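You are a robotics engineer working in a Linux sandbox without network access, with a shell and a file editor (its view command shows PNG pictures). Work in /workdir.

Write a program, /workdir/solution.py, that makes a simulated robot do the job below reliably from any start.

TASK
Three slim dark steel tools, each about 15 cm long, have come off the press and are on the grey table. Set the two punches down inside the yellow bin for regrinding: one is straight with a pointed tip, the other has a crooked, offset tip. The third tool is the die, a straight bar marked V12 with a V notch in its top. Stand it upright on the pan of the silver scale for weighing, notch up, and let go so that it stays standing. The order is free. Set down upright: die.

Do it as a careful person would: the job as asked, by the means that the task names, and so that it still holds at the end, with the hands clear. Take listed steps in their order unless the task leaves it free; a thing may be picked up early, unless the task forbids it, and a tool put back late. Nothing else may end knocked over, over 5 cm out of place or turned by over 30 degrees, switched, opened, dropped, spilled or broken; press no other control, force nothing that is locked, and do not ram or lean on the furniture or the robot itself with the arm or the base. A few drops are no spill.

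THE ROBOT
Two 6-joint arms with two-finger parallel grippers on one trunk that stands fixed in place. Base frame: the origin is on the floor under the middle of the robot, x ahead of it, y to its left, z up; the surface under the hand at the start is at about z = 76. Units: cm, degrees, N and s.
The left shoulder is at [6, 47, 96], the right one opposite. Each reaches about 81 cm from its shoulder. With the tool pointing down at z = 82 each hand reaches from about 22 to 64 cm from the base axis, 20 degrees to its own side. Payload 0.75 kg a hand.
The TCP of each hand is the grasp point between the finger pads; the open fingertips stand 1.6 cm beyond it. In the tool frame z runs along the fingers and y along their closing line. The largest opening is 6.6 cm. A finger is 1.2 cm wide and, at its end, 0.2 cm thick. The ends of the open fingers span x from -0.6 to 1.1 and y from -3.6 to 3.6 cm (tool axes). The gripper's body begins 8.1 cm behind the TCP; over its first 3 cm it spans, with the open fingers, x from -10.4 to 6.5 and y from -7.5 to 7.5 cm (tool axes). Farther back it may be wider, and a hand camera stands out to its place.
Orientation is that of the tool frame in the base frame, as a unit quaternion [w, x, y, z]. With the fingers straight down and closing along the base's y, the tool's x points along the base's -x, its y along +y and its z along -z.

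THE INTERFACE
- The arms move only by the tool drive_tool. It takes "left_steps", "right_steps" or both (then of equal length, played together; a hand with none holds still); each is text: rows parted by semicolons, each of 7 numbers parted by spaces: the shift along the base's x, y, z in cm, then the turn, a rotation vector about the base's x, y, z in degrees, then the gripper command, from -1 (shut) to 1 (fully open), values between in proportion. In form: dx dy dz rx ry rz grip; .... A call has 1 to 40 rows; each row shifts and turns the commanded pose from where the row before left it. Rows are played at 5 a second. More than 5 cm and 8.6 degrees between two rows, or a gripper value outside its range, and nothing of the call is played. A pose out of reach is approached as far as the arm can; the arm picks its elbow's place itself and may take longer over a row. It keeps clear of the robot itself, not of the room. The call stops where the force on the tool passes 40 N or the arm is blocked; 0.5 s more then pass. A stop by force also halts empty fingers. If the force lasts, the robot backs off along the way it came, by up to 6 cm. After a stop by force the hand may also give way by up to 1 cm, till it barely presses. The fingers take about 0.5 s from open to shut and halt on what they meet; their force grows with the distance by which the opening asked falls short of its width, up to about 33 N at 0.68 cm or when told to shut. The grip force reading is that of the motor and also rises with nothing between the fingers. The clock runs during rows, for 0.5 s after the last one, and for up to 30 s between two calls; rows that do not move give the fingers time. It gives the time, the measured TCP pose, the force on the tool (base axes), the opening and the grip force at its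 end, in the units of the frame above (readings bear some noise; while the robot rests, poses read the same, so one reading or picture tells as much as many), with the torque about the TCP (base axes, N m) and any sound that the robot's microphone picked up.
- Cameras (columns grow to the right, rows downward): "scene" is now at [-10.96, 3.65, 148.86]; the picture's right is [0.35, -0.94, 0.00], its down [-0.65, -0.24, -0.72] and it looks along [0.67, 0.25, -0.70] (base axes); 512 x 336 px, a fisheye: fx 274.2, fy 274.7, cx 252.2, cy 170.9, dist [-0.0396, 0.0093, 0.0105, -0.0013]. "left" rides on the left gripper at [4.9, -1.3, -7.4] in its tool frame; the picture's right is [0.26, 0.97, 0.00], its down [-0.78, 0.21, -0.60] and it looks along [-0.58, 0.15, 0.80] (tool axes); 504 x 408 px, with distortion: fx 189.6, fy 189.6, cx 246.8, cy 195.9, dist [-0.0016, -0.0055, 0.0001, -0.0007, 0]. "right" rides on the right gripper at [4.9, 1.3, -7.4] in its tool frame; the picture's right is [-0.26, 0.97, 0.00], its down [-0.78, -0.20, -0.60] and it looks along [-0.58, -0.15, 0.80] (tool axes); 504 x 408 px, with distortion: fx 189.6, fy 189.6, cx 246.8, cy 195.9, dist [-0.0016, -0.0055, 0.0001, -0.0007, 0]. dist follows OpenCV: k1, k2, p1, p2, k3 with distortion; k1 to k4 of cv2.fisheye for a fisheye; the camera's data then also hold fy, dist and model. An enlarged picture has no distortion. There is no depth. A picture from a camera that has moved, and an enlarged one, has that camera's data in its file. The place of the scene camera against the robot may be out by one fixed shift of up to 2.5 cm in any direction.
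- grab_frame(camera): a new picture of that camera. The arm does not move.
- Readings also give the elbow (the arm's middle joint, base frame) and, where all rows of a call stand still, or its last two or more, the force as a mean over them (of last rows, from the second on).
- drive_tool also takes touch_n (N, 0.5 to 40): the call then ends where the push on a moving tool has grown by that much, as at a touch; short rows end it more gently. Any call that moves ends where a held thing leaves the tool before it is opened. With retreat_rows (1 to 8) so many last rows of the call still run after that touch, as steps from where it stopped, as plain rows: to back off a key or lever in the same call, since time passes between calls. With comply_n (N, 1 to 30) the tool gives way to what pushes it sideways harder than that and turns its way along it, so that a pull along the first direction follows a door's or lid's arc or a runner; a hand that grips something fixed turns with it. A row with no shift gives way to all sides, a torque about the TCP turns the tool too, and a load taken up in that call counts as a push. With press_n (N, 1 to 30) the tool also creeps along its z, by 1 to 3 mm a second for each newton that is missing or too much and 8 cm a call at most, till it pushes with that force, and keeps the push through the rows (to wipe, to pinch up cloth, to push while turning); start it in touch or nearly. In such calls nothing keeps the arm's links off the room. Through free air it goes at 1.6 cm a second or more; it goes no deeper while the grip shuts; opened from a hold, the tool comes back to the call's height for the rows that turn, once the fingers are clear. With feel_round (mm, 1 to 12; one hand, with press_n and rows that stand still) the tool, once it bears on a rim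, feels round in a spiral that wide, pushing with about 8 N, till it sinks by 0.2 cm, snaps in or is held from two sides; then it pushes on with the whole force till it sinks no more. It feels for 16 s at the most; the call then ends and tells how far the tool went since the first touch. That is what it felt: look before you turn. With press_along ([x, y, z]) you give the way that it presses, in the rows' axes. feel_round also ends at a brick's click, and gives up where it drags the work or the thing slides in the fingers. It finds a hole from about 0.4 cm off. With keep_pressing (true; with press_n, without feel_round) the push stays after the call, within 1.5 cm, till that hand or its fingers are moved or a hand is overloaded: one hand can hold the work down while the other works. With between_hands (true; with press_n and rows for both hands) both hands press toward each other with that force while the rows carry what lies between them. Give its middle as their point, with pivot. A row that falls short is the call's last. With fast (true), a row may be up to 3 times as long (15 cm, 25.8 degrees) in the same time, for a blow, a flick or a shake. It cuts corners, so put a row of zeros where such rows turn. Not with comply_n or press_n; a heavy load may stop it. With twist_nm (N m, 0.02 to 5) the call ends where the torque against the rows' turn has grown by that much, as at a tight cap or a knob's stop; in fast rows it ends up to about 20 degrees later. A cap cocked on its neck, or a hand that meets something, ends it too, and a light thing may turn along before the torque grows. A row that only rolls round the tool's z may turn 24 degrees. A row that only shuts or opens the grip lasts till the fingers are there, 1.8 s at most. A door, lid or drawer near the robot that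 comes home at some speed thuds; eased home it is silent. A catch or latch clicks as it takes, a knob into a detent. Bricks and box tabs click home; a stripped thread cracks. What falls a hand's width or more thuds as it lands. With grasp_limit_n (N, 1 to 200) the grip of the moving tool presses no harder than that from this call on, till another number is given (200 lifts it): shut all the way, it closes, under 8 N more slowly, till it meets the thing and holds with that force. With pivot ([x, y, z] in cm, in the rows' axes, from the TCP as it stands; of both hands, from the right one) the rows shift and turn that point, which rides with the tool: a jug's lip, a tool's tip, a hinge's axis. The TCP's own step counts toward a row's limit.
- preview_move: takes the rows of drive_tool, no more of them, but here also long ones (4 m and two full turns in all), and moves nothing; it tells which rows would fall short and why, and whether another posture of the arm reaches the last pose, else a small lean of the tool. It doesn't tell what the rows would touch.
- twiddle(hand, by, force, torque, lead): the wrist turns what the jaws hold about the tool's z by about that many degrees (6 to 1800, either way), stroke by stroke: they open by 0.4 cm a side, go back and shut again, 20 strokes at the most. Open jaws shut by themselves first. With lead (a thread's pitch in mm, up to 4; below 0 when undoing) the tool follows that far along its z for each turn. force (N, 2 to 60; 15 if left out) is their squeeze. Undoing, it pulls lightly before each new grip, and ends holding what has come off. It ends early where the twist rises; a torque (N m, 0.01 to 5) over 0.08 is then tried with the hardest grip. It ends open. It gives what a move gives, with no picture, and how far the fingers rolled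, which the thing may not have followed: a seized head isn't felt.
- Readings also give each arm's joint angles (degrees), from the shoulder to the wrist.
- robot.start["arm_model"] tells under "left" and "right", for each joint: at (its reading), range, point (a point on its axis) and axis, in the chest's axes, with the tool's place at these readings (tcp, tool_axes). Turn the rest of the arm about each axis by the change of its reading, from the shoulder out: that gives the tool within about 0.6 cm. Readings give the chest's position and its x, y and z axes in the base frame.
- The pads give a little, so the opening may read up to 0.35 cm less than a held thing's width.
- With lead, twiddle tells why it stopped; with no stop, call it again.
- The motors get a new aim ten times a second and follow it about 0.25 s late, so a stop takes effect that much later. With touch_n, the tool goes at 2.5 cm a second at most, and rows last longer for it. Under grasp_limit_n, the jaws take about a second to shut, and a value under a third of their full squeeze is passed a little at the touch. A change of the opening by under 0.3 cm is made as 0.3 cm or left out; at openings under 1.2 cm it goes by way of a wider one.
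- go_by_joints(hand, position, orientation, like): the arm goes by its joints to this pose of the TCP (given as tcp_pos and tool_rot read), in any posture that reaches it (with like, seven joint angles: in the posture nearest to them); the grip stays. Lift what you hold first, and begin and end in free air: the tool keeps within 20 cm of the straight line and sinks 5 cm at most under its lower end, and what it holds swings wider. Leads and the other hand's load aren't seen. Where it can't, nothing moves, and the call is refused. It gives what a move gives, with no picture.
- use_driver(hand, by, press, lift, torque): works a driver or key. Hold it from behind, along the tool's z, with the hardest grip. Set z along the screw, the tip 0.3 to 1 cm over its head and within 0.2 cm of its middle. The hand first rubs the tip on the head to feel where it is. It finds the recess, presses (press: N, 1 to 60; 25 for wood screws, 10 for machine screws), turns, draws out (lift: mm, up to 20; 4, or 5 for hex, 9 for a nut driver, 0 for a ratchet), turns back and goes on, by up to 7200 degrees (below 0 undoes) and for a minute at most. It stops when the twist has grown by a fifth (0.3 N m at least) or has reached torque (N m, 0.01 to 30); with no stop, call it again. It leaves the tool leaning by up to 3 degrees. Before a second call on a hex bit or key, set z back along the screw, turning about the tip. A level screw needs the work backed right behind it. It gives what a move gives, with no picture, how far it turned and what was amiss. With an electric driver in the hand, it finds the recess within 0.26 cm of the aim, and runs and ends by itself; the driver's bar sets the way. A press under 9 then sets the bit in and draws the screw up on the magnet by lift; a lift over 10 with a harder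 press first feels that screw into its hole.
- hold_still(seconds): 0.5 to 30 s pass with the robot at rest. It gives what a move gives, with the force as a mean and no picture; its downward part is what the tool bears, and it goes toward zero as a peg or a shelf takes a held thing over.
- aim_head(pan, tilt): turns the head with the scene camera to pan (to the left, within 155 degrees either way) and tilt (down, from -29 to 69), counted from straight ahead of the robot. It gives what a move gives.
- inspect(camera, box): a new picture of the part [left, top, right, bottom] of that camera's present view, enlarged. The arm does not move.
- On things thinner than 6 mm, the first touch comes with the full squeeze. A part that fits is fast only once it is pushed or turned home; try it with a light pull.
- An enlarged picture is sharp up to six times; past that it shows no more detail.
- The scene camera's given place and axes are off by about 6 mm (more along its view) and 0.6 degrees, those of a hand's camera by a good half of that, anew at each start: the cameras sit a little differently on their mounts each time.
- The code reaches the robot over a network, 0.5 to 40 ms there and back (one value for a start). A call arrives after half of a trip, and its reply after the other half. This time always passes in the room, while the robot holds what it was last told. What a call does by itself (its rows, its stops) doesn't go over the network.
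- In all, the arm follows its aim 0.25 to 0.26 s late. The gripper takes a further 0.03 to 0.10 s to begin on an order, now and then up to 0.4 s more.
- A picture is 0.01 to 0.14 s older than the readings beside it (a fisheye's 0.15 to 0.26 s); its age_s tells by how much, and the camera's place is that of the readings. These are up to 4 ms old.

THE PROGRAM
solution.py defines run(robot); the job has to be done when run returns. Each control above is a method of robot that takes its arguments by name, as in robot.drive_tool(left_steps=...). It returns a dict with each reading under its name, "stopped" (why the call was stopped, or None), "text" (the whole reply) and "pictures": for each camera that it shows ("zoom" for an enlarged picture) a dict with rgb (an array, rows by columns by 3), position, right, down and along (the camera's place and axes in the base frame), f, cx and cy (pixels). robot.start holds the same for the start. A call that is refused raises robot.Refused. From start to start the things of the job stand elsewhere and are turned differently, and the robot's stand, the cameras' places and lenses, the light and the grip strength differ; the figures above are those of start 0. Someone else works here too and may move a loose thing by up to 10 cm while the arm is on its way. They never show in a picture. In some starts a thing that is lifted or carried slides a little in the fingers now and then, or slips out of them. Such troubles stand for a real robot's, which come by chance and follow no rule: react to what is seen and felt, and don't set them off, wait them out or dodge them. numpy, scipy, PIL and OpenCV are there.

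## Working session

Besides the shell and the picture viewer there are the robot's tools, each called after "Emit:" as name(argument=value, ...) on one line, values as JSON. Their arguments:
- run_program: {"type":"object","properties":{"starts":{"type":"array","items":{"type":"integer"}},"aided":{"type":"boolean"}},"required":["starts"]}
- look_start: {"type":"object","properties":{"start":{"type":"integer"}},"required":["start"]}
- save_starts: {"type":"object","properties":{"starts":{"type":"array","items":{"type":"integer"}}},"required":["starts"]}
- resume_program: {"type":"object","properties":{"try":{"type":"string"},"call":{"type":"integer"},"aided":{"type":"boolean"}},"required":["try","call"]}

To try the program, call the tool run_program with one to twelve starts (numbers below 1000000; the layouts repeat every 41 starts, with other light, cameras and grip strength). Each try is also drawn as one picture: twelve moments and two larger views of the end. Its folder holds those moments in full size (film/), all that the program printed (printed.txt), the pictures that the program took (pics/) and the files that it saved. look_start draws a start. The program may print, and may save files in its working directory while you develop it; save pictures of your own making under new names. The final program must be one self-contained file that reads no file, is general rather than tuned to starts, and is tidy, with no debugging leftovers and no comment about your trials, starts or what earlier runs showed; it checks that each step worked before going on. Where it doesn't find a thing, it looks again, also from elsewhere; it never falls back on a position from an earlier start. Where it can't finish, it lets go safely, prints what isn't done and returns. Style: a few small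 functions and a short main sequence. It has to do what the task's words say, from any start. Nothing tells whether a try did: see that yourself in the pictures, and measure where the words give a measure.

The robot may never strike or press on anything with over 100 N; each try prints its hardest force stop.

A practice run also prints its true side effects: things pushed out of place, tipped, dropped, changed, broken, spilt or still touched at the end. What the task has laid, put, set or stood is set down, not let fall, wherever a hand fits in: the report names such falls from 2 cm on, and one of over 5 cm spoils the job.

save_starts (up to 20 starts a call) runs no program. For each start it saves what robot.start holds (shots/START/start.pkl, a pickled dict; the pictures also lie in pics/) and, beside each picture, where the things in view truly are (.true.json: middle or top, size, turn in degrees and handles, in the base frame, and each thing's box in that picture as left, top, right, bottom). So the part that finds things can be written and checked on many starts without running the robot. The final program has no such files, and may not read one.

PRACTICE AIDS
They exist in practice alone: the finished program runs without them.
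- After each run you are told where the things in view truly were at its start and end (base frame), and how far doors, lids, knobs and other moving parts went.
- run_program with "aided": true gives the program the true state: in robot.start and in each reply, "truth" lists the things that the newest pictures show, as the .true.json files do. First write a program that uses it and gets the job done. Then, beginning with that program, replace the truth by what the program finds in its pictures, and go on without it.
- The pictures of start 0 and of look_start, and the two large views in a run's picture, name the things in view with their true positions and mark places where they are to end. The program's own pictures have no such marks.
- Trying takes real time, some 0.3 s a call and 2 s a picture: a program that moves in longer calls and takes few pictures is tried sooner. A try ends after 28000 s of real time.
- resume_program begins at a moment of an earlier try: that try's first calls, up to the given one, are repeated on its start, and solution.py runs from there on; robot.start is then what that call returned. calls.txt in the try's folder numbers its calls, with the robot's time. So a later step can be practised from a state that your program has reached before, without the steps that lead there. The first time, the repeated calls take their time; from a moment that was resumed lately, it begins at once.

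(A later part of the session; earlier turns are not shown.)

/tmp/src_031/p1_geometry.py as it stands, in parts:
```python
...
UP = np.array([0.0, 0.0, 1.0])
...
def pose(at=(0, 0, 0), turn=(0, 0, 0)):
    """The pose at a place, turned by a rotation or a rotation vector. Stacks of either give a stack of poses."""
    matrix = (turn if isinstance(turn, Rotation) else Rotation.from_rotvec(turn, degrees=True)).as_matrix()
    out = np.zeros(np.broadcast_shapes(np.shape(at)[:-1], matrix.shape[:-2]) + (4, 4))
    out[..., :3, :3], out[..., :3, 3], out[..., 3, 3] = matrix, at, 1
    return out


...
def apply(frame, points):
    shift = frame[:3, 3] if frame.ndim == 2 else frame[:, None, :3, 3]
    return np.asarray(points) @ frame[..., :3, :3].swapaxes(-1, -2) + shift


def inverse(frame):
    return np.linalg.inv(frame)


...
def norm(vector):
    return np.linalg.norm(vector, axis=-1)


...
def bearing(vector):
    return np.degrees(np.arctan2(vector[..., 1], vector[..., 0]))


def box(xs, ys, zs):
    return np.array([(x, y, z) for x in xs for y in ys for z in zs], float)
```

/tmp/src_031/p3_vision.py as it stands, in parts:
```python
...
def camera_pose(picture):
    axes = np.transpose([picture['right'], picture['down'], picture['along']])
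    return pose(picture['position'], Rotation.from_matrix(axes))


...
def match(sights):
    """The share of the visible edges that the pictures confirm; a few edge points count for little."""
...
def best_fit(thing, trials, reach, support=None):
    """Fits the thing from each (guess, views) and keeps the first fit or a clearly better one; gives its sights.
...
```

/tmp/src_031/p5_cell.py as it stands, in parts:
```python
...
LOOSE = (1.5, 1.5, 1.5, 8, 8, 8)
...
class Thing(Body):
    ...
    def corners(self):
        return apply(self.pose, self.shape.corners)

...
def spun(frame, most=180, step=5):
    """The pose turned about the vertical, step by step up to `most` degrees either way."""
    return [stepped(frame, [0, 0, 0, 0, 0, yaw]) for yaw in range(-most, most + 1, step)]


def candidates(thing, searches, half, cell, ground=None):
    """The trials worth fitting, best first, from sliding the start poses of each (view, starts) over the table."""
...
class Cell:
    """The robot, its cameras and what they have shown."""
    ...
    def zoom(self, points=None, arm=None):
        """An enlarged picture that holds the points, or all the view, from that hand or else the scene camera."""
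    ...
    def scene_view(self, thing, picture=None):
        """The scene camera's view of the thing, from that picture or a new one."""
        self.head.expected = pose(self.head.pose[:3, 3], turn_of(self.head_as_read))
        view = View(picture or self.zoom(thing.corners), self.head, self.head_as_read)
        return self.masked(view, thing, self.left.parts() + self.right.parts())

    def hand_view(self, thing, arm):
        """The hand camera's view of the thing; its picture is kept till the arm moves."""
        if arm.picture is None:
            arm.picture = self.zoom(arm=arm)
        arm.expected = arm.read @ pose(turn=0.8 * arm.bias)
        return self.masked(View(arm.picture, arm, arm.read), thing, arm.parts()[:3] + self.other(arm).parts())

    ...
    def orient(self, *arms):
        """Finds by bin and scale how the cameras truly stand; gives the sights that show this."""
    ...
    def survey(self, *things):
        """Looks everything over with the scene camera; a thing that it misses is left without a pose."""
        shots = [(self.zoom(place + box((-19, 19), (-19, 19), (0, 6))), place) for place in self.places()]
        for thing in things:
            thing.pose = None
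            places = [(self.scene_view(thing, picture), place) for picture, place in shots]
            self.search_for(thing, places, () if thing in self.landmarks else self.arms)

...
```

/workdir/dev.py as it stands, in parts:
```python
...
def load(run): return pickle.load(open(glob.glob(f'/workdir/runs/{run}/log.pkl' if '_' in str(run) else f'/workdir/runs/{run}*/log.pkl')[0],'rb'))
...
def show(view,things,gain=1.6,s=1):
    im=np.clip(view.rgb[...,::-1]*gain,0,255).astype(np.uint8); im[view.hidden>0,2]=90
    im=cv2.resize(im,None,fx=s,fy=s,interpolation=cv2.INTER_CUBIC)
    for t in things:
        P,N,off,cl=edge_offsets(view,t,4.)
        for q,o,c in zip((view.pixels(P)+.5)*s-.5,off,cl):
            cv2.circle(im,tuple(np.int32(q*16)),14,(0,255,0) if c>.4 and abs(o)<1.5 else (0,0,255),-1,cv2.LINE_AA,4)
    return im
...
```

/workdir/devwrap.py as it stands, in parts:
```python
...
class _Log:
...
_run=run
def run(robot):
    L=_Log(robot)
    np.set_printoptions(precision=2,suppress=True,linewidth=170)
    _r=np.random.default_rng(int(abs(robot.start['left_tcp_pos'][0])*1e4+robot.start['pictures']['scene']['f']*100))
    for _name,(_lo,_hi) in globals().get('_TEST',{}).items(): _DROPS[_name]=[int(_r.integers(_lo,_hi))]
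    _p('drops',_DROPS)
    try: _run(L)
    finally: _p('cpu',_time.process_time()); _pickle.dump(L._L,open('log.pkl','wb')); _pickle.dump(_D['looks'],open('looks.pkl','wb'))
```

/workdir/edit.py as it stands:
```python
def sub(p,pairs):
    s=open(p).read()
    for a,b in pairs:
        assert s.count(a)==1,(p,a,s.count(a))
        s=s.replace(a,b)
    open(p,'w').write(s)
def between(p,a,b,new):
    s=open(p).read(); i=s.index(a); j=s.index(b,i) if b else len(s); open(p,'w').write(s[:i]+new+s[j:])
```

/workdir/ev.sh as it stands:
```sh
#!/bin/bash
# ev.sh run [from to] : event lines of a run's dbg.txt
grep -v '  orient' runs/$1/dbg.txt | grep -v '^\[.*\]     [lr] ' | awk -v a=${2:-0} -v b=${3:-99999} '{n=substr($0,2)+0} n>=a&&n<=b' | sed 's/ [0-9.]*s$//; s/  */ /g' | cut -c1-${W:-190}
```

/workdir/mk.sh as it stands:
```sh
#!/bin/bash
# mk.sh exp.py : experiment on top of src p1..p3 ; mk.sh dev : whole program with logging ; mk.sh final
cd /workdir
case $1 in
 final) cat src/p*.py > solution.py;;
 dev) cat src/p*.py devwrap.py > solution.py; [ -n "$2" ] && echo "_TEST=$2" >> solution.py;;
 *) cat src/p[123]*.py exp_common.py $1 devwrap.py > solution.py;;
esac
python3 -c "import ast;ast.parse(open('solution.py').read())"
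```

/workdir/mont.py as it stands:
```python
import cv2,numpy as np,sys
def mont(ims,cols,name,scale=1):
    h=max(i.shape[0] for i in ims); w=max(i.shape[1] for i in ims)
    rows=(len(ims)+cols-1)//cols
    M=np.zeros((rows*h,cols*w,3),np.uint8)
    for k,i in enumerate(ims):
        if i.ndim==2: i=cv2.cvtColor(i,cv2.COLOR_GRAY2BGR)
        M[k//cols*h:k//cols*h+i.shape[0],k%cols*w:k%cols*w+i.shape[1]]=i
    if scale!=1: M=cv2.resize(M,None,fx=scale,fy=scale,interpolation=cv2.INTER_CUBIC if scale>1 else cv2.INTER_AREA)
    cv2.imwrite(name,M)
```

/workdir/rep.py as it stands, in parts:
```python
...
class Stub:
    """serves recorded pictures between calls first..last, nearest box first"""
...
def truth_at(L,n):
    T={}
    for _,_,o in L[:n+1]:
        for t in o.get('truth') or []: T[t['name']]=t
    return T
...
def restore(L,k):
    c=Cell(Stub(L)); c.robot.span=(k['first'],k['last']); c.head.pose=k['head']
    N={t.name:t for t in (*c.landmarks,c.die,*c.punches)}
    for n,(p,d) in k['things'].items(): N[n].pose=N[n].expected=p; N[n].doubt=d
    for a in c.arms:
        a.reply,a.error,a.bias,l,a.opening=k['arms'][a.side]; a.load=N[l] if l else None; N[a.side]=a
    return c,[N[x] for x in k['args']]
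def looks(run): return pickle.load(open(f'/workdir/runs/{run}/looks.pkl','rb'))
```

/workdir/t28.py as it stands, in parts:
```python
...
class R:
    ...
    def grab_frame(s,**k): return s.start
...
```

```bash
cd /workdir && ls runs/032_start147/pics | sed -n '60,130p' | tr '\n' ' '; echo; ls runs/032_start147/film; cat dev.py | head -40; cat runs/032_start147/pics/$(ls runs/032_start147/pics | grep json | sed -n 45p)
```

```text
033_zoom.png 035_zoom.json 035_zoom.png 041_zoom.json 041_zoom.png 042_zoom.json 042_zoom.png 043_zoom.json 043_zoom.png 044_zoom.json 044_zoom.png 046_zoom.json 046_zoom.png 047_zoom.json 047_zoom.png 048_zoom.json 048_zoom.png 049_zoom.json 049_zoom.png 061_zoom.json 061_zoom.png 062_zoom.json 062_zoom.png 063_zoom.json 063_zoom.png 064_zoom.json 064_zoom.png 065_zoom.json 065_zoom.png 067_zoom.json 067_zoom.png 068_zoom.json 068_zoom.png 069_zoom.json 069_zoom.png 070_zoom.json 070_zoom.png 071_zoom.json 071_zoom.png 072_zoom.json 072_zoom.png 073_zoom.json 073_zoom.png 074_zoom.json 074_zoom.png 075_zoom.json 075_zoom.png 079_zoom.json 079_zoom.png 080_zoom.json 080_zoom.png 081_zoom.json 081_zoom.png 082_zoom.json 082_zoom.png 083_zoom.json 083_zoom.png 084_zoom.json 084_zoom.png 086_zoom.json 086_zoom.png 087_zoom.json 087_zoom.png 088_zoom.json 088_zoom.png 089_zoom.json 089_zoom.png 090_zoom.json 090_zoom.png 092_zoom.json 092_zoom.png 
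00_0s.png
01_23s.png
02_71s.png
03_126s.png
04_186s.png
05_254s.png
06_352s.png
07_446s.png
08_642s.png
09_791s.png
10_1029s.png
11_1124s.png
import glob,pickle,json,time
for _f in sorted(glob.glob('/workdir/src/p*.py')): exec(compile(open(_f).read(),_f,'exec'))
from mont import mont
np.set_printoptions(precision=2,suppress=True,linewidth=170)
def load(run): return pickle.load(open(glob.glob(f'/workdir/runs/{run}/log.pkl' if '_' in str(run) else f'/workdir/runs/{run}*/log.pkl')[0],'rb'))
def read_pose(o,h):
    q=o[h+'_tool_rot']; return pose(o[h+'_tcp_pos'],Rotation.from_quat([*q[1:],q[0]]))
def undist(p):
    if p.get('dist') is None: return p
    K=np.array([[p['f'],0,p['cx']],[0,p['fy'],p['cy']],[0,0,1]])
    return dict(p,rgb=cv2.undistort(p['rgb'],K,np.array(p['dist'],float)))
def show(view,things,gain=1.6,s=1):
    im=np.clip(view.rgb[...,::-1]*gain,0,255).astype(np.uint8); im[view.hidden>0,2]=90
    im=cv2.resize(im,None,fx=s,fy=s,interpolation=cv2.INTER_CUBIC)
    for t in things:
        P,N,off,cl=edge_offsets(view,t,4.)
        for q,o,c in zip((view.pixels(P)+.5)*s-.5,off,cl):
            cv2.circle(im,tuple(np.int32(q*16)),14,(0,255,0) if c>.4 and abs(o)<1.5 else (0,0,255),-1,cv2.LINE_AA,4)
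    return im
def true_pose(t):
    n=t['name']; c=t.get('centre')
    if n=='straight punch': return STRAIGHT,pose([*c[:2],76.75],[0,0,90])
    if n=='offset punch': return OFFSET,pose([*c[:2],76.75],[0,0,-90])
    if n=='bending die': return DIE,pose(c,[0,0,t['yaw']])@pose(turn=[0,-90,0])
    if n=='parts bin': return BIN,pose([*c[:2],76],[0,0,t['yaw']-90])
    if n=='parts scale pan': return SCALE,pose([t['top'][0]-1.8,t['top'][1],76])
{"position": [-10.51, 0.01, 148.54], "right": [0.001, -1.0, 0.0], "down": [-0.7197, -0.0007, -0.6943], "along": [0.6943, 0.0007, -0.7197], "f": 906.0, "cx": 93.2, "cy": 249.7, "age_s": 0.175}
```

Emit:
run_program(starts=[])

```text
refused: 1 to 12 whole numbers below 1000000
```

```bash
cd /workdir && cp solution.py /tmp/final_032.py && ./mk.sh dev
```

```text
(no output)
```

Emit:
run_program(starts=[147], aided=true)

```text
start 147: the program ran to its end; ended at 579 s after 393 calls; force stops 0; side effects: none; picture: runs/033_start147/film.png
truly, at the start (base frame, cm): straight punch middle [36.0, 31.0, 76.7], turned -90.0 degrees; parts bin middle [38.0, 4.7, 82.2], turned -79.0 degrees; offset punch middle [31.5, -14.0, 76.7], turned -171.0 degrees; bending die middle [28.2, -28.6, 83.5], turned 79.0 degrees; parts scale pan top [64.8, -15.0, 77.8], turned -90.0 degrees; bend key middle [54.5, -35.0, 84.3], slid to -0.0 (shut 0.0, open 0.5); parts scale tare button middle [54.4, -20.5, 77.9], slid to -0.0 (shut 0.0, open 0.2); control switch middle [63.2, -35.0, 84.7], turned to 45.0 degrees (shut -45.0, open 45.0); parts scale middle [63.0, -15.0, 76.9], turned -90.0 degrees; microfibre cloth middle [35.7, -49.2, 76.3], its own corners [[24.8, -37.9, 76.3], [24.3, -59.4, 76.4], [45.9, -60.0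, 76.3], [46.5, -38.6, 76.4]], 100% lying open
truly, at the end (base frame, cm): straight punch middle [38.7, 5.6, 77.1], turned 110.0 degrees; parts bin middle [38.0, 4.7, 82.2], turned -79.0 degrees; offset punch middle [35.1, 2.3, 78.3], turned -83.0 degrees; bending die middle [66.6, -13.3, 85.3], turned -49.0 degrees; parts scale pan top [64.8, -15.0, 77.8], turned -90.0 degrees; bend key middle [54.5, -35.0, 84.3], slid to -0.0 (shut 0.0, open 0.5); belt run key middle [54.5, -42.0, 84.3], slid to -0.0 (shut 0.0, open 0.5); parts scale tare button middle [54.4, -20.5, 77.9], slid to -0.0 (shut 0.0, open 0.2); microfibre cloth middle [35.0, -48.9, 76.3], its own corners [[23.9, -38.0, 76.3], [23.9, -59.3, 76.3], [45.5, -59.4, 76.3], [45.4, -38.0, 76.4]], 100% lying open; belt stop key middle [54.5, -49.0, 84.3], slid to -0.0 (shut 0.0, open 0.5); control switch middle [63.2, -35.0, 84.7], turned to 45.0 degrees (shut -45.0, open 45.0); angle dial middle [63.2, -43.5, 84.7], turned to -50.0 degrees (shut -50.0, open 50.0); angle bracket middle [56.8, 42.0, 78.7], turned -87.0 degrees; gauge slider middle [70.7, 14.7, 92.0], slid to 0.0 (shut 0.0, open 9.8); counter reset key middle [54.5, -56.0, 84.3], slid to -0.0 (shut 0.0, open 0.5)
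truly, parts that move: bend key slides from 0 (shut) to 5 (open) mm: -0 at the start, -0 to -0 on the way, -0 at the end; parts scale tare button slides from 0 (shut) to 2 (open) mm: -0 at the start, -0 to -0 on the way, -0 at the end; control switch turns from -45 (shut) to 45 (open) degrees: 45 at the start, 45 to 45 on the way, 45 at the end; belt stop key slides from 0 (shut) to 5 (open) mm: -0 at the start, -0 to -0 on the way, -0 at the end; angle dial turns from -50 (shut) to 50 (open) degrees: -50 at the start, -50 to -50 on the way, -50 at the end; gauge slider slides from 0 (shut) to 98 (open) mm: 0 at the start, 0 to 0 on the way, 0 at the end; counter reset key slides from 0 (shut) to 5 (open) mm: -0 at the start, -0 to -0 on the way, -0 at the end; belt run key slides from 0 (shut) to 5 (open) mm: -0 at the start, -0 to -0 on the way, -0 at the end
the die left the fingers
the right hand does not get down
the right hand does not get down
the right hand does not get down
the die left the fingers
the straight punch left the fingers
the offset punch has been moved
```

```bash
cd /workdir && cat > v/t147.py <<'E'
import sys; sys.path.insert(0,'/workdir')
from dev import *
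import os
d='runs/032_start147/pics/'
fs=sorted(f for f in os.listdir(d) if f.endswith('zoom.json'))
P=np.array([25.1,-31,76.7])
out=[]
for f in fs:
    j=json.load(open(d+f)); n=int(f.split('_')[0])
    if n<55 or n>260: continue
    cam=camera_pose(j); l=apply(inverse(cam),P); 
    if l[2]<=0: continue
    px=l[:2]/l[2]*j['f']+(j['cx'],j['cy']); im=cv2.imread(d+f.replace('json','png'))
    if 20<px[0]<im.shape[1]-20 and 20<px[1]<im.shape[0]-20:
        out.append((n,np.round(j['position']),round(j['f']),np.round(px),round(l[2])))
for o in out[:30]: print(*o)
E
python3 v/t147.py; cat mont.py; ls exp*; grep -l resume -r *.py *.sh *.md 2>/dev/null
```

```text
61 [-11.   0. 149.] 576 [141. 262.] 76
62 [-11.   0. 149.] 710 [375. 290.] 76
74 [ 25.  28. 112.] 175 [ 62. 194.] 48
75 [ 26. -27. 113.] 175 [225.  62.] 29
79 [ 24. -38. 110.] 175 [280.  32.] 25
87 [-11.   0. 149.] 1173 [222. 166.] 76
90 [-11.   0. 149.] 1188 [239. 167.] 76
117 [-11.   0. 149.] 1328 [423. 236.] 76
136 [ 24.  20. 114.] 175 [120. 167.] 51
148 [ 22.  26. 109.] 175 [111. 194.] 52
203 [-11.   0. 149.] 581 [144. 266.] 76
204 [-11.   0. 149.] 712 [380. 294.] 76
215 [ 26.  27. 113.] 175 [ 47. 196.] 46
216 [ 25. -28. 114.] 175 [220.  53.] 29
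220 [ 25. -38. 109.] 175 [277.  23.] 24
228 [-11.   0. 149.] 1258 [269. 283.] 76
230 [-11.   0. 149.] 1199 [241. 188.] 76
259 [-11.   0. 149.] 1350 [477. 240.] 76
import cv2,numpy as np,sys
def mont(ims,cols,name,scale=1):
    h=max(i.shape[0] for i in ims); w=max(i.shape[1] for i in ims)
    rows=(len(ims)+cols-1)//cols
    M=np.zeros((rows*h,cols*w,3),np.uint8)
    for k,i in enumerate(ims):
        if i.ndim==2: i=cv2.cvtColor(i,cv2.COLOR_GRAY2BGR)
        M[k//cols*h:k//cols*h+i.shape[0],k%cols*w:k%cols*w+i.shape[1]]=i
    if scale!=1: M=cv2.resize(M,None,fx=scale,fy=scale,interpolation=cv2.INTER_CUBIC if scale>1 else cv2.INTER_AREA)
    cv2.imwrite(name,M)
exp_common.py
```

```bash
cd /workdir && ./ev.sh 033_start147 0 200 | grep -v 'search_for True' | head -60
```

```text
[ 0 0.0] drops {}
[ 31 8.5] >> pick right die 
[ 38 44.7] look_at True 0.68 [0.81, 0.68] die at [ 27.4 -28.7 83.5] az 168 lean 0.0 low 76.00 ax [-0. 0.] | TRUE [28.2, -28.6, 83.5] yaw 79.0 tilt 0 low 76.0 [-0.1 0.2 0.9 -1.8 -2.7 0.2]
[ 43 48.3] look_at True 0.80 [0.8] die at [ 27.3 -28.8 83.5] az 165 lean 0.0 low 76.00 ax [-0. 0.] | TRUE [28.2, -28.6, 83.5] yaw 79.0 tilt 0 low 76.0 [-0.1 -0. 0.4 -2.2 -3.4 0.7]
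[ 48 57.5] >> stand_on_pan right
[ 48 57.5] >> swing_plumb right
[ 48 57.5] >> carry_to_pan right left
[ 49 59.4] !! TROUBLE the die left the fingers
[ 49 59.4] !! TROUBLE the die left the fingers
[ 49 59.4] >> die_on_pan die
[ 66 69.5] >> pick right die 
[ 73 98.0] look_at True 0.67 [0.6, 0.68] die at [ 24.4 -36.7 76.8] az -106 lean 90.0 low 76.00 | TRUE [25.2, -37.6, 77.0] yaw 164.0 tilt 90 low 76.0 [-0.1 -0.1 0.4 -0.1 1.4 1.9]
[ 78 101.5] look_at True 0.68 [0.6, 0.69] die at [ 24.7 -36.8 76.8] az -105 lean 90.0 low 76.00 | TRUE [25.2, -37.6, 77.0] yaw 164.0 tilt 90 low 76.0 [-0.1 0. 0.1 0.3 1.9 1.7]
[ 87 126.3] !! TROUBLE the right hand does not get down
[ 87 126.3] >> pick right die 
[ 93 128.8] look_at True 0.68 [0.48, 0.68] die at [ 24.5 -36.5 76.8] az -106 lean 90.0 low 76.00 | TRUE [25.2, -37.6, 77.0] yaw 164.0 tilt 90 low 76.0 [ 0.1 -0.1 -0. 0.3 2.4 1.1]
[ 99 133.0] look_at True 0.66 [0.67, 0.66] die at [ 24.3 -36.7 76.8] az -106 lean 90.0 low 76.00 | TRUE [25.2, -37.6, 77.0] yaw 164.0 tilt 90 low 76.0 [0.1 0.1 0.5 1.5 3.5 1. ]
[108 161.7] !! TROUBLE the right hand does not get down
[108 161.7] >> pick right die 
[114 164.3] look_at True 0.66 [0.67, 0.67] die at [ 24.2 -36.6 76.8] az -105 lean 90.0 low 76.00 | TRUE [25.2, -37.6, 77.0] yaw 164.0 tilt 90 low 76.0 [ 0.1 -0. 0.6 1. 2.6 1.7]
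[120 168.4] look_at True 0.66 [0.64, 0.66] die at [ 24.5 -36.7 76.8] az -105 lean 90.0 low 76.00 | TRUE [25.2, -37.6, 77.0] yaw 164.0 tilt 90 low 76.0 [-0.1 0.1 0.3 1.8 2.6 1.4]
[129 200.2] !! TROUBLE the right hand does not get down
[129 200.2] >> pick right die 
[135 202.8] look_at True 0.68 [0.66, 0.69] die at [ 24.9 -36.3 76.8] az -106 lean 90.0 low 76.00 | TRUE [25.2, -37.6, 77.0] yaw 164.0 tilt 90 low 76.0 [-0.2 -0.2 -0.1 2.8 1.7 0.4]
[141 206.8] look_at True 0.70 [0.6, 0.7] die at [ 24.8 -36.6 76.8] az -106 lean 90.0 low 76.00 | TRUE [25.2, -37.6, 77.0] yaw 164.0 tilt 90 low 76.0 [-0. 0.1 0. 3.1 5. 1. ]
[148 216.6] look_at True 0.68 [0.66, 0.68] die at [ 24.9 -37.1 76.8] az -106 lean 90.0 low 76.00 | TRUE [25.2, -37.7, 77.0] yaw 164.0 tilt 90 low 76.0 [-0.1 0.2 0.1 1.7 5.2 2.1]
[154 221.1] look_at_load 0.73 0.72 [0.66, 0.67] die at [ 23. -37.5 79.9] az -99 lean 66.9 low 76.15 | TRUE [23.4, -37.9, 79.9] yaw 58.0 tilt 65 low 75.8 [0. 0.1 0.2 1.4 3.4 2.3]
[154 221.1] >> stand_on_pan right
[154 221.1] >> swing_plumb right
[155 231.9] !! TROUBLE the die left the fingers
[155 231.9] !! TROUBLE the die left the fingers
[155 231.9] >> die_on_pan die
[172 241.1] >> pick right die 
[179 263.0] look_at True 0.58 [0.86, 0.77] die at [ 30.2 -31.5 83.5] az 74 lean 0.0 low 76.00 ax [-0. 0.] | TRUE [30.8, -31.9, 83.5] yaw 165.0 tilt 0 low 76.0 [-0.2 0. 0.9 -1.6 -0.5 0.1]
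[185 267.4] look_at True 0.59 [0.83, 0.68] die at [ 30.2 -31.7 83.5] az 73 lean 0.0 low 75.99 ax [-0. 0.] | TRUE [30.8, -31.9, 83.5] yaw 165.0 tilt 0 low 76.0 [-0. 0.2 0.8 -2.6 -0. 1.3]
[189 275.6] >> stand_on_pan right
[189 275.6] >> swing_plumb right
[189 275.6] >> carry_to_pan right left
[200 291.8] look_at_load 0.82 0.78 [0.77, 0.66, 0.72] die at [ 65.1 -15.4 88.4] az -143 lean 8.4 low 80.84 ax [6.2 5.6] | TRUE [64.5, -15.4, 88.5] yaw -49.0 tilt 8 low 80.8 [ 0.3 0. -0.1 -2.
```

```bash
cd /workdir && python3 - <<'E'
from mont import *
d='runs/032_start147/pics/'
ims=[np.clip(cv2.imread(d+'%03d_zoom.png'%n)*2.0,0,255).astype(np.uint8) for n in (61,62,79,87,220,230)]
mont(ims,3,'v/a.png')
E
grep -n '^\[ *\(7[0-9]\|8[0-9]\) ' runs/033_start147/dbg.txt | grep '  [lr] ' | cut -c1-220
```

```text
46:[ 74 101.5]     r 8 d [ 0.1  0.2 -8.1  1.5 -0.8 -1.7] at [ 23.2 -41.4  82.2] q [148. -17.  48. 152.] F [2. 2. 8.] w 6.6 0.0  
49:[ 79 103.9]     r 4 d [ 0.3 -0.2 -2.2 -0.2 -0.7  0.6] at [ 23.3 -41.5  80.6] q [148. -18.  43. 154.] F [3. 2. 7.] w 6.6 0.0  
50:[ 80 104.7]     r 2 d [ 0.1 -0.1 -0.7 -0.3 -0.1  0.4] at [ 23.3 -41.5  80.5] q [148. -18.  43. 154.] F [2. 3. 7.] w 6.6 0.0  
51:[ 81 105.4]     r 2 d [ 0.1 -0.1 -0.7 -0.4 -0.1  0.5] at [ 23.3 -41.5  80.5] q [148. -18.  43. 154.] F [3. 2. 7.] w 6.6 0.0  
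52:[ 82 106.1]     r 2 d [ 0.1 -0.1 -0.7 -0.3 -0.2  0.5] at [ 23.3 -41.5  80.5] q [149. -18.  43. 154.] F [3. 3. 7.] w 6.6 0.0  
53:[ 83 106.9]     r 2 d [ 0.1 -0.1 -0.7 -0.3 -0.2  0.5] at [ 23.3 -41.5  80.5] q [149. -18.  43. 154.] F [2. 2. 8.] w 6.6 0.1  
54:[ 84 112.0]     r 23 d [ 0.   0.  -3.3  0.   0.   0. ] at [ 23.3 -41.6  80.3] q [149. -19.  42. 155.] F [-2. -1.  5.] w 6.6 0.2  
55:[ 85 116.8]     r 21 d [ 0.   0.  -3.1  0.   0.   0. ] at [ 23.3 -41.6  80.2] q [149. -19.  42. 155.] F [-2. -0.  5.] w 6.6 0.1  
56:[ 86 121.5]     r 21 d [ 0.   0.  -3.1  0.   0.   0. ] at [ 23.3 -41.6  80.2] q [149. -19.  42. 155.] F [-1. -2.  3.] w 6.6 0.0  
57:[ 87 126.3]     r 21 d [ 0.   0.  -3.1  0.   0.   0. ] at [ 23.3 -41.7  80.2] q [149. -19.  42. 155.] F [-1. -1.  2.] w 6.6 0.1  
60:[ 88 127.5]     r 3 d [0. 0. 0. 0. 0. 0.] at [ 23.3 -41.7  80.2] q [149. -19.  42. 155.] F [-1. -1.  4.] w 6.6 0.0  
61:[ 89 128.8]     r 4 d [  0.2   0.1   9.7 -17.6   4.7   0.2] at [ 23.1 -42.   89.3] q [137. -21.  78. 157.] F [ -0.  -2. -10.] w 6.6 0.0  
```

View /workdir/v/a.png

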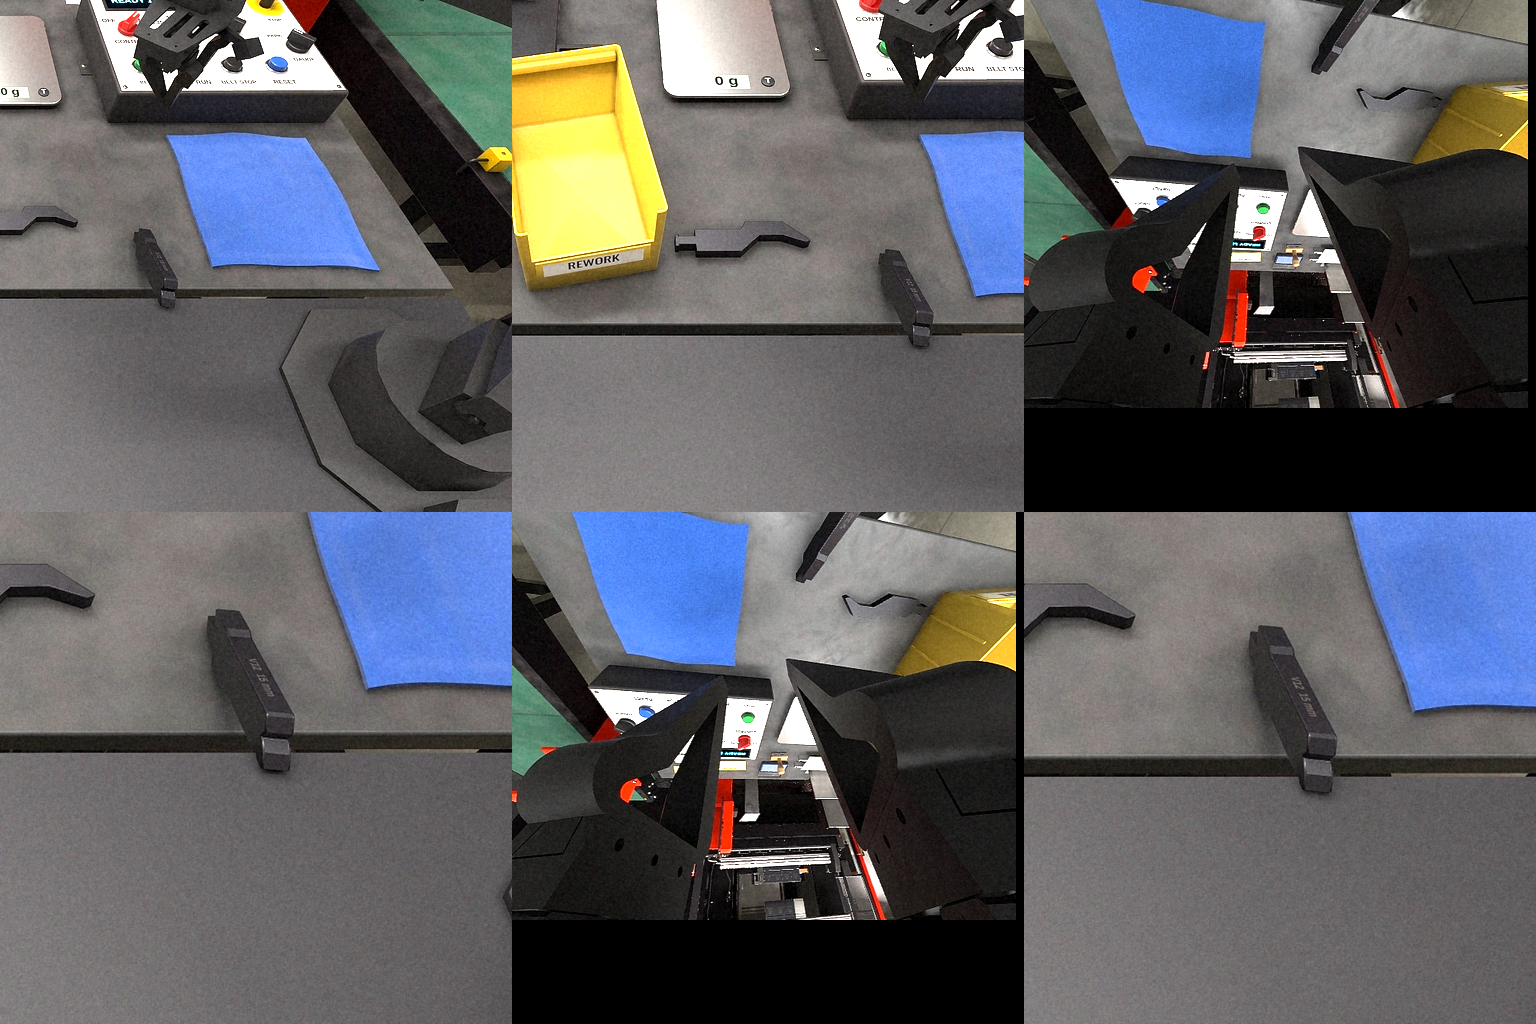

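```bash
cd /workdir && python3 - <<'E'
from edit import *
sub('devwrap.py',[("def run(robot):\n    L=_Log(robot)\n","""def run(robot):
    if robot.start['time_s']>1:
        _s=dict(_pickle.load(open('/workdir/shots/147/start.pkl','rb')),**{k:v for k,v in robot.hold_still(seconds=0.5).items() if k!='pictures'})
        _s['pictures']={c:robot.grab_frame(camera=c)['pictures'][c] for c in ('scene','left','right')}
        class _R:
            start=_s; Refused=robot.Refused
            def __getattr__(s,n): return getattr(_robot,n)
        _robot,robot=robot,_R()
    L=_Log(robot)
""")])
E
./mk.sh dev
```

```text
(no output)
```

Emit:
save_starts(starts=[147])

```text
shots/147: start.pkl, pics/000_scene.true.json, pics/000_right.true.json, pics/000_left.true.json
```

Emit:
resume_program(try="032_start147", call=51, aided=true)

```text
start 147: the program ran to its end; ended at 877 s after 753 calls; force stops 0; side effects: die12 tipped; die12 is still touched; picture: runs/035_start147/film.png
truly, at the start (base frame, cm): straight punch middle [36.0, 31.0, 76.7], turned -90.0 degrees; parts bin middle [38.0, 4.7, 82.2], turned -79.0 degrees; offset punch middle [31.5, -14.0, 76.7], turned -171.0 degrees; bending die middle [28.2, -28.6, 83.5], turned 79.0 degrees; parts scale pan top [64.8, -15.0, 77.8], turned -90.0 degrees; bend key middle [54.5, -35.0, 84.3], slid to -0.0 (shut 0.0, open 0.5); parts scale tare button middle [54.4, -20.5, 77.9], slid to -0.0 (shut 0.0, open 0.2); control switch middle [63.2, -35.0, 84.7], turned to 45.0 degrees (shut -45.0, open 45.0); parts scale middle [63.0, -15.0, 76.9], turned -90.0 degrees; microfibre cloth middle [35.7, -49.2, 76.3], its own corners [[24.8, -37.9, 76.3], [24.3, -59.4, 76.4], [45.9, -60.0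, 76.3], [46.5, -38.6, 76.4]], 100% lying open
truly, at the end (base frame, cm): straight punch middle [37.4, 4.4, 77.1], turned -84.0 degrees; parts bin middle [38.0, 4.7, 82.2], turned -79.0 degrees; offset punch middle [35.1, 4.3, 78.6], turned -81.0 degrees; bending die middle [24.5, -28.5, 80.7], turned 77.0 degrees; parts scale pan top [64.8, -15.0, 77.8], turned -90.0 degrees; bend key middle [54.5, -35.0, 84.3], slid to -0.0 (shut 0.0, open 0.5); belt run key middle [54.5, -42.0, 84.3], slid to -0.0 (shut 0.0, open 0.5); parts scale tare button middle [54.4, -20.5, 77.9], slid to -0.0 (shut 0.0, open 0.2); microfibre cloth middle [35.7, -49.2, 76.3], its own corners [[24.8, -37.9, 76.3], [24.3, -59.4, 76.4], [45.9, -60.0, 76.3], [46.5, -38.6, 76.4]], 100% lying open; belt stop key middle [54.5, -49.0, 84.3], slid to -0.0 (shut 0.0, open 0.5); control switch middle [63.2, -35.0, 84.7], turned to 45.0 degrees (shut -45.0, open 45.0); angle dial middle [63.2, -43.5, 84.7], turned to -50.0 degrees (shut -50.0, open 50.0); angle bracket middle [56.8, 42.0, 78.7], turned -87.0 degrees; gauge slider middle [70.7, 14.7, 92.0], slid to 0.0 (shut 0.0, open 9.8); counter reset key middle [54.5, -56.0, 84.3], slid to -0.0 (shut 0.0, open 0.5)
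truly, parts that move: bend key slides from 0 (shut) to 5 (open) mm: -0 at the start, -0 to -0 on the way, -0 at the end; parts scale tare button slides from 0 (shut) to 2 (open) mm: -0 at the start, -0 to -0 on the way, -0 at the end; control switch turns from -45 (shut) to 45 (open) degrees: 45 at the start, 45 to 45 on the way, 45 at the end; belt stop key slides from 0 (shut) to 5 (open) mm: -0 at the start, -0 to -0 on the way, -0 at the end; angle dial turns from -50 (shut) to 50 (open) degrees: -50 at the start, -50 to -50 on the way, -50 at the end; gauge slider slides from 0 (shut) to 98 (open) mm: 0 at the start, 0 to 0 on the way, 0 at the end; regrip switch turns from -45 (shut) to 45 (open) degrees: -45 at the start, -45 to -45 on the way, -45 at the end; back gauge switch turns from -45 (shut) to 45 (open) degrees: -45 at the start, -45 to -45 on the way, -45 at the end
the die is not where it was
the die is nowhere to be seen
the offset punch left the fingers
the die is nowhere to be seen
Not done: the die is not seen in its place.
```

```bash
cd /workdir && ./ev.sh 035_start147 0 130 | head -60; ls runs/035_start147/*.jpg | head -20
```

```text
[ 0 0.0] drops {}
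[ 10 78.4] search_for True 0.73 bin at [37.6 3.1 76. ] az -169 lean 90.0 low 76.00 | TRUE [38.0, 4.7, 82.2] yaw -79.0 tilt 0 low 76.0
[ 11 78.4] search_for True 0.86 scale at [ 63.3 -16.9 76. ] az 0 lean 90.0 low 77.30 | TRUE [64.8, -15.0, 77.8] yaw -90.0 tilt None low 0
[ 25 78.4] search_for False 0.48 die none
[ 27 78.4] search_for True 0.73 straight punch at [34.9 32.1 76.7] az 90 lean 90.0 low 76.00 | TRUE [36.0, 31.0, 76.7] yaw -90.0 tilt 90 low 76.0
[ 29 78.4] search_for True 0.74 offset punch at [ 30.5 -13. 76.7] az -89 lean 90.0 low 76.00 | TRUE [31.5, -14.0, 76.7] yaw -171.0 tilt 90 low 76.0
[ 29 78.4] >> die_on_pan die
[ 41 78.4] search_for False 0.49 die none
[ 55 139.9] search_for False 0.27 die none
[ 68 148.1] search_for False 0.37 die none
[ 76 156.9] search_for False 0.14 die none
[ 83 164.2] search_for True 0.52 die at [ 21.2 -24.6 83.5] az -89 lean 0.0 low 76.00 ax [-0. -0.] | TRUE [23.4, -28.3, 81.0] yaw 81.0 tilt 54 low 74.9
[ 84 172.9] >> pick right die 
[ 91 185.6] look_at False 0.43 [] die none [-0.1 0.1 0.1 1. -0.7 0.1]
[ 91 185.6] !! TROUBLE the die is not where it was
[ 91 185.6] >> die_on_pan die
[107 199.2] search_for False 0.48 die none
[120 227.4] search_for False 0.24 die none
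runs/035_start147/o025_orient.jpg
runs/035_start147/o027_orient.jpg
runs/035_start147/o029_orient.jpg
runs/035_start147/o041_orient.jpg
runs/035_start147/o091_look_at.jpg
runs/035_start147/o107_orient.jpg
runs/035_start147/o237_orient.jpg
runs/035_start147/o357_look_at.jpg
runs/035_start147/o362_look_at.jpg
runs/035_start147/o368_look_at.jpg
runs/035_start147/o376_look_at_load.jpg
runs/035_start147/o382_look_at_load.jpg
runs/035_start147/o387_look_at_load.jpg
runs/035_start147/o395_look_in_bin.jpg
runs/035_start147/o404_look_at.jpg
runs/035_start147/o409_look_at.jpg
runs/035_start147/o415_look_at.jpg
runs/035_start147/o426_look_in_bin.jpg
runs/035_start147/o443_orient.jpg
runs/035_start147/o450_look_at.jpg
```

```bash
cd /workdir && export OMP_NUM_THREADS=1 OPENBLAS_NUM_THREADS=1 && grep -n 'search_for' runs/035_start147/dbg.txt | sed 's/  */ /g' | awk '{print $1,$2,$3,$4,$5,$6,$7,$NF}' | head -12; ls runs | grep -E '182|_start1(5|6)' ; ./ev.sh 030_start182 40 140 | head -30; python3 - <<'E'
from rep import *
for k in looks('035_start147')[:2]: print(k['name'],k['first'],k['last'],k['head'][:3,3])
L=load('035_start147')
for i,(n,k,o) in enumerate(L[:45]): print(i,n,k if n=='inspect' else '')
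E
```

```text
3:[ 10 78.4] search_for True 0.73 bin 2.0s
5:[ 11 78.4] search_for True 0.86 scale 0.6s
7:[ 25 78.4] search_for False 0.48 die 18.9s
9:[ 27 78.4] search_for True 0.73 straight 6.8s
11:[ 29 78.4] search_for True 0.74 offset 5.3s
14:[ 41 78.4] search_for False 0.49 die 21.9s
18:[ 55 139.9] search_for False 0.27 die 4.9s
21:[ 68 148.1] search_for False 0.37 die 5.2s
24:[ 76 156.9] search_for False 0.14 die 3.0s
27:[ 83 164.2] search_for True 0.52 die 3.1s
40:[107 199.2] search_for False 0.48 die none 20.8s
44:[120 227.4] search_for False 0.24 die none 5.6s
008_start16
014_start15
016_start16
026_start151
026_start152
026_start155
026_start156
027_start152
028_start152
030_start152
030_start165
030_start167
030_start182
[ 42 37.0] look_at True 0.83 [0.83] die at [36.6 -6.1 83.5] az -3 lean 0.0 low 76.00 ax [0. 0.] | TRUE None yaw None tilt None low 0 [ 0. -0. 0.4 0.4 -0.7 -1.4]
[ 46 44.7] >> stand_on_pan right
[ 46 44.7] >> swing_plumb right
[ 46 44.7] >> carry_to_pan right left
[ 47 46.9] !! TROUBLE the die left the fingers
[ 47 46.9] !! TROUBLE the die left the fingers
[ 47 46.9] >> die_on_pan die
[ 64 56.9] search_for False 0.47 die none
[ 78 79.4] search_for False 0.39 die none
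[ 91 85.8] search_for False 0.30 die none
[104 93.8] search_for False 0.44 die none
[113 101.2] search_for False 0.37 die none
[117 106.6] search_for False 0.88 die none
[127 119.2] search_for False 0.28 die none
[140 124.8] search_for False 0.40 die none
look_at 88 91 [-10.79   2.29 147.51]
look_at 354 357 [-10.93   2.63 147.51]
0 start 
1 aim_head 
2 grab_frame 
3 inspect {'camera': 'scene', 'box': [290, 151, 446, 307]}
4 inspect {'camera': 'scene', 'box': [214, 148, 377, 311]}
5 inspect {'camera': 'scene', 'box': [126, 148, 289, 311]}
6 inspect {'camera': 'scene', 'box': [57, 151, 214, 307]}
7 inspect {'camera': 'scene', 'box': [283, 102, 423, 242]}
8 inspect {'camera': 'scene', 'box': [219, 102, 360, 243]}
9 inspect {'camera': 'scene', 'box': [144, 102, 285, 243]}
10 inspect {'camera': 'scene', 'box': [81, 102, 221, 242]}
11 inspect {'camera': 'scene', 'box': [187, 151, 301, 265]}
12 inspect {'camera': 'scene', 'box': [291, 150, 448, 308]}
13 inspect {'camera': 'scene', 'box': [214, 147, 379, 312]}
14 inspect {'camera': 'scene', 'box': [125, 147, 290, 312]}
15 inspect {'camera': 'scene', 'box': [56, 149, 214, 308]}
16 inspect {'camera': 'scene', 'box': [283, 102, 424, 243]}
17 inspect {'camera': 'scene', 'box': [219, 101, 361, 243]}
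18 inspect {'camera': 'scene', 'box': [143, 101, 286, 244]}
19 inspect {'camera': 'scene', 'box': [80, 101, 221, 243]}
20 inspect {'camera': 'scene', 'box': [145, 101, 334, 289]}
21 inspect {'camera': 'scene', 'box': [235, 89, 373, 227]}
22 inspect {'camera': 'scene', 'box': [188, 152, 301, 265]}
23 inspect {'camera': 'scene', 'box': [256, 118, 342, 204]}
24 inspect {'camera': 'left', 'box': [0, 0, 504, 408]}
25 inspect {'camera': 'right', 'box': [0, 0, 504, 408]}
26 inspect {'camera': 'scene', 'box': [188, 152, 301, 265]}
27 inspect {'camera': 'scene', 'box': [256, 118, 342, 204]}
28 inspect {'camera': 'scene', 'box': [188, 152, 301, 265]}
29 inspect {'camera': 'scene', 'box': [256, 118, 342, 204]}
30 inspect {'camera': 'scene', 'box': [298, 149, 454, 305]}
31 inspect {'camera': 'scene', 'box': [226, 147, 388, 308]}
32 inspect {'camera': 'scene', 'box': [136, 144, 301, 310]}
33 inspect {'camera': 'scene', 'box': [64, 147, 222, 306]}
34 inspect {'camera': 'scene', 'box': [290, 101, 430, 241]}
35 inspect {'camera': 'scene', 'box': [229, 100, 369, 241]}
36 inspect {'camera': 'scene', 'box': [152, 99, 295, 242]}
37 inspect {'camera': 'scene', 'box': [88, 100, 229, 241]}
38 inspect {'camera': 'scene', 'box': [145, 101, 333, 289]}
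39 inspect {'camera': 'scene', 'box': [235, 89, 373, 227]}
40 inspect {'camera': 'scene', 'box': [188, 152, 301, 265]}
41 inspect {'camera': 'scene', 'box': [256, 118, 342, 204]}
42 drive_tool 
43 drive_tool 
44 inspect {'camera': 'right', 'box': [0, 0, 504, 408]}
```

```bash
cd /workdir && export OMP_NUM_THREADS=1 OPENBLAS_NUM_THREADS=1 && cat > v/lean.py <<'E'
import sys; sys.path.insert(0,'/workdir')
from rep import *
def leaning(shape, stance, angle):
    tilted = pose(turn=[0, angle, 0]) @ stance
    return pose(-apply(tilted, shape.corners)[:, 2].min() * UP) @ tilted
run=sys.argv[1]
L=load(run)
if '147' in run:
    c=Cell(Stub(L)); c.robot.span=(1,29); c.survey(*c.landmarks); c.survey(*c.punches); c.robot.span=(30,41)
else:
    k=[k for k in looks(run) if k['last']<47][-1]; c,_=restore(L,k); c.robot.span=(50,64)
    for a in c.arms: a.reply=L[64][2]; a.load=None
thing=c.die; thing.pose=None
shots=[(c.zoom(place + box((-19, 19), (-19, 19), (0, 6))), place) for place in c.places()]
places=[(c.scene_view(thing,p),place) for p,place in shots]
arms=c.arms; support=c.orient(*arms); ims=[]
print(truth_at(L,41).get('bending die'))
for si,stance in enumerate(thing.stances[1:]):
  for angle in (0,-15,15,-35,35,-55,55):
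    t0=time.time(); thing.pose=None; thing.doubt=LOOSE
    st=leaning(thing.shape,stance,angle)
    searches=[(view,spun(pose(place)@st,180)) for view,place in places]
    trials=candidates(thing,searches,13,0.6,c.ground)
    for thing.pose,views in trials:
        nearer=min(arms,key=lambda arm:norm(arm.pose[:3,3]-thing.middle))
        views.append(c.hand_view(thing,nearer))
    if not trials: continue
    sights=best_fit(thing,trials,10,support)
    print(si,angle,len(trials),'%.2f'%match(sights),[round(match([s]),2) for s in sights],thing.pose[:3,3],'az %.0f tilt %.0f low %.1f'%(bearing(thing.pose[:3,0]),np.degrees(np.arccos(thing.pose[2,0])),thing.corners[:,2].min()),'%.1fs'%(time.time()-t0),flush=True)
    ims.append((match(sights),[show(v,[thing]) for v,_ in sights]))
ims.sort(key=lambda x:-x[0]); mont(sum([x[1] for x in ims[:2]],[]),2,'v/lean_%s.png'%run[-3:])
E
(python3 v/lean.py 035_start147 > v/l1.txt 2>&1 &  python3 v/lean.py 030_start182 > v/l2.txt 2>&1; wait); cut -c1-250 v/l1.txt v/l2.txt
```

```text
{'name': 'bending die', 'centre': [23.3, -28.3, 81.0], 'size': [1.5, 4.0, 15.0], 'yaw': 82.0, 'tilt': 54, 'foot_top_z': [74.9, 87.1]}
0 0 9 0.61 [np.float64(0.59), np.float64(0.55)] [46.54 12.82 87.63] az -78 tilt 92 low 86.1 4.6s
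0 -15 11 0.54 [np.float64(0.46), np.float64(0.58)] [ 53.26 -12.66  76.75] az -106 tilt 74 low 73.9 4.4s
0 15 11 0.54 [np.float64(0.47), np.float64(0.57)] [ 52.61 -12.07  77.51] az -78 tilt 105 low 74.6 4.8s
0 -35 10 0.52 [np.float64(0.52), np.float64(0.0)] [55.26 29.07 81.3 ] az -164 tilt 50 low 75.9 5.1s
0 35 10 0.50 [np.float64(0.53), np.float64(0.06)] [52.75 11.69 81.55] az -32 tilt 124 low 76.7 5.4s
0 -55 13 0.53 [np.float64(0.53), np.float64(0.0)] [23.44  3.67 83.08] az -142 tilt 31 low 76.2 4.8s
0 55 7 0.73 [np.float64(0.73), np.float64(0.0)] [25.2   3.65 81.52] az 17 tilt 150 low 74.6 3.7s
1 0 12 0.57 [np.float64(0.5), np.float64(0.59)] [ 52.14 -13.91  76.51] az -91 tilt 89 low 74.3 5.2s
1 -15 10 0.55 [np.float64(0.54), np.float64(0.48)] [ 51.53 -14.14  77.16] az -100 tilt 79 low 74.0 4.2s
1 15 15 0.54 [np.float64(0.51), np.float64(0.51)] [ 51.2  -14.17  77.58] az -78 tilt 104 low 74.0 6.5s
1 -35 14 0.72 [np.float64(0.57), np.float64(0.79)] [ 22.36 -27.64  80.39] az 168 tilt 55 low 75.5 4.7s
1 35 8 0.45 [np.float64(0.54), np.float64(0.22)] [33.84 13.95 80.9 ] az 12 tilt 121 low 75.5 4.0s
1 -55 11 0.47 [np.float64(0.56), np.float64(0.31)] [40.99 15.19 81.93] az 10 tilt 45 low 76.1 4.1s
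1 55 12 0.39 [np.float64(0.39), np.float64(0.0)] [ 59.73 -27.9   83.34] az -140 tilt 144 low 76.3 4.2s
Traceback (most recent call last):
  File "/workdir/v/lean.py", line 15, in <module>
    places=[(c.scene_view(thing,p),place) for p,place in shots]
             ~~~~~~~~~~~~^^^^^^^^^
  File "/workdir/src/p5_cell.py", line 93, in scene_view
    return self.masked(view, thing, self.left.parts() + self.right.parts())
                                    ~~~~~~~~~~~~~~~^^
  File "/workdir/src/p4_arm.py", line 74, in parts
    shoulder, elbow, wrist = self.shoulder, self.reply[self.side + '_elbow'], self.wrist(self.pose) + self.shoulder
                                            ~~~~~~~~~~^^^^^^^^^^^^^^^^^^^^^^
KeyError: 'left_elbow'
```

```bash
cd /workdir && export OMP_NUM_THREADS=1 OPENBLAS_NUM_THREADS=1 && sed -i 's/a.reply=L\[64\]\[2\]/a.reply=[o for n,_,o in L[:64] if n=="drive_tool"][-1]/' v/lean.py && python3 v/lean.py 030_start182 2>&1 | sed 's/np.float64//g' | cut -c1-200; python3 -c "
from mont import *
a=cv2.imread('v/lean_147.png'); b=cv2.imread('v/lean_182.png'); mont([a,b],2,'v/a.png',0.8)"
```

```text
None
0 0 11 0.40 [(0.43), (0.22)] [ 22.28 -45.15  77.06] az -89 tilt 91 low 75.8 4.8s
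0 -15 6 0.49 [(0.42), (0.53)] [ 53.15 -11.75  77.3 ] az 105 tilt 74 low 74.5 4.5s
0 15 8 0.51 [(0.42), (0.56)] [ 53.44 -12.76  76.93] az 79 tilt 104 low 74.3 4.9s
0 -35 9 0.68 [(0.73), (0.39)] [67.51 20.08 81.34] az -157 tilt 53 low 76.1 5.3s
0 35 10 0.54 [(0.55), (0.46)] [ 51.77 -11.38  77.67] az -55 tilt 124 low 72.6 4.7s
0 -55 13 0.55 [(0.31), (0.68)] [39.17 19.66 95.52] az 164 tilt 36 low 89.0 4.2s
0 55 3 0.52 [(0.43), (0.54)] [47.38 -8.49 82.82] az -13 tilt 141 low 76.3 2.7s
1 0 12 0.58 [(0.5), (0.62)] [ 52.18 -10.19  77.09] az -91 tilt 89 low 74.8 4.2s
1 -15 13 0.45 [(0.44), (0.4)] [55.79 14.45 77.36] az -90 tilt 85 low 74.9 4.3s
1 15 10 0.48 [(0.48), (0.0)] [61.91 32.47 79.71] az 4 tilt 106 low 76.0 3.9s
1 -35 10 0.49 [(0.49), (0.0)] [63.56 31.67 80.72] az -165 tilt 59 low 76.1 4.1s
1 35 13 0.51 [(0.51), (0.0)] [ 65.31 -30.99  81.45] az -31 tilt 128 low 75.5 4.6s
1 -55 14 0.48 [(0.48), (0.0)] [ 67.7  -32.37  82.51] az 152 tilt 38 low 76.1 6.0s
1 55 17 0.47 [(0.47), (0.0)] [38.57  0.1  82.78] az 167 tilt 146 low 75.6 4.8s
```

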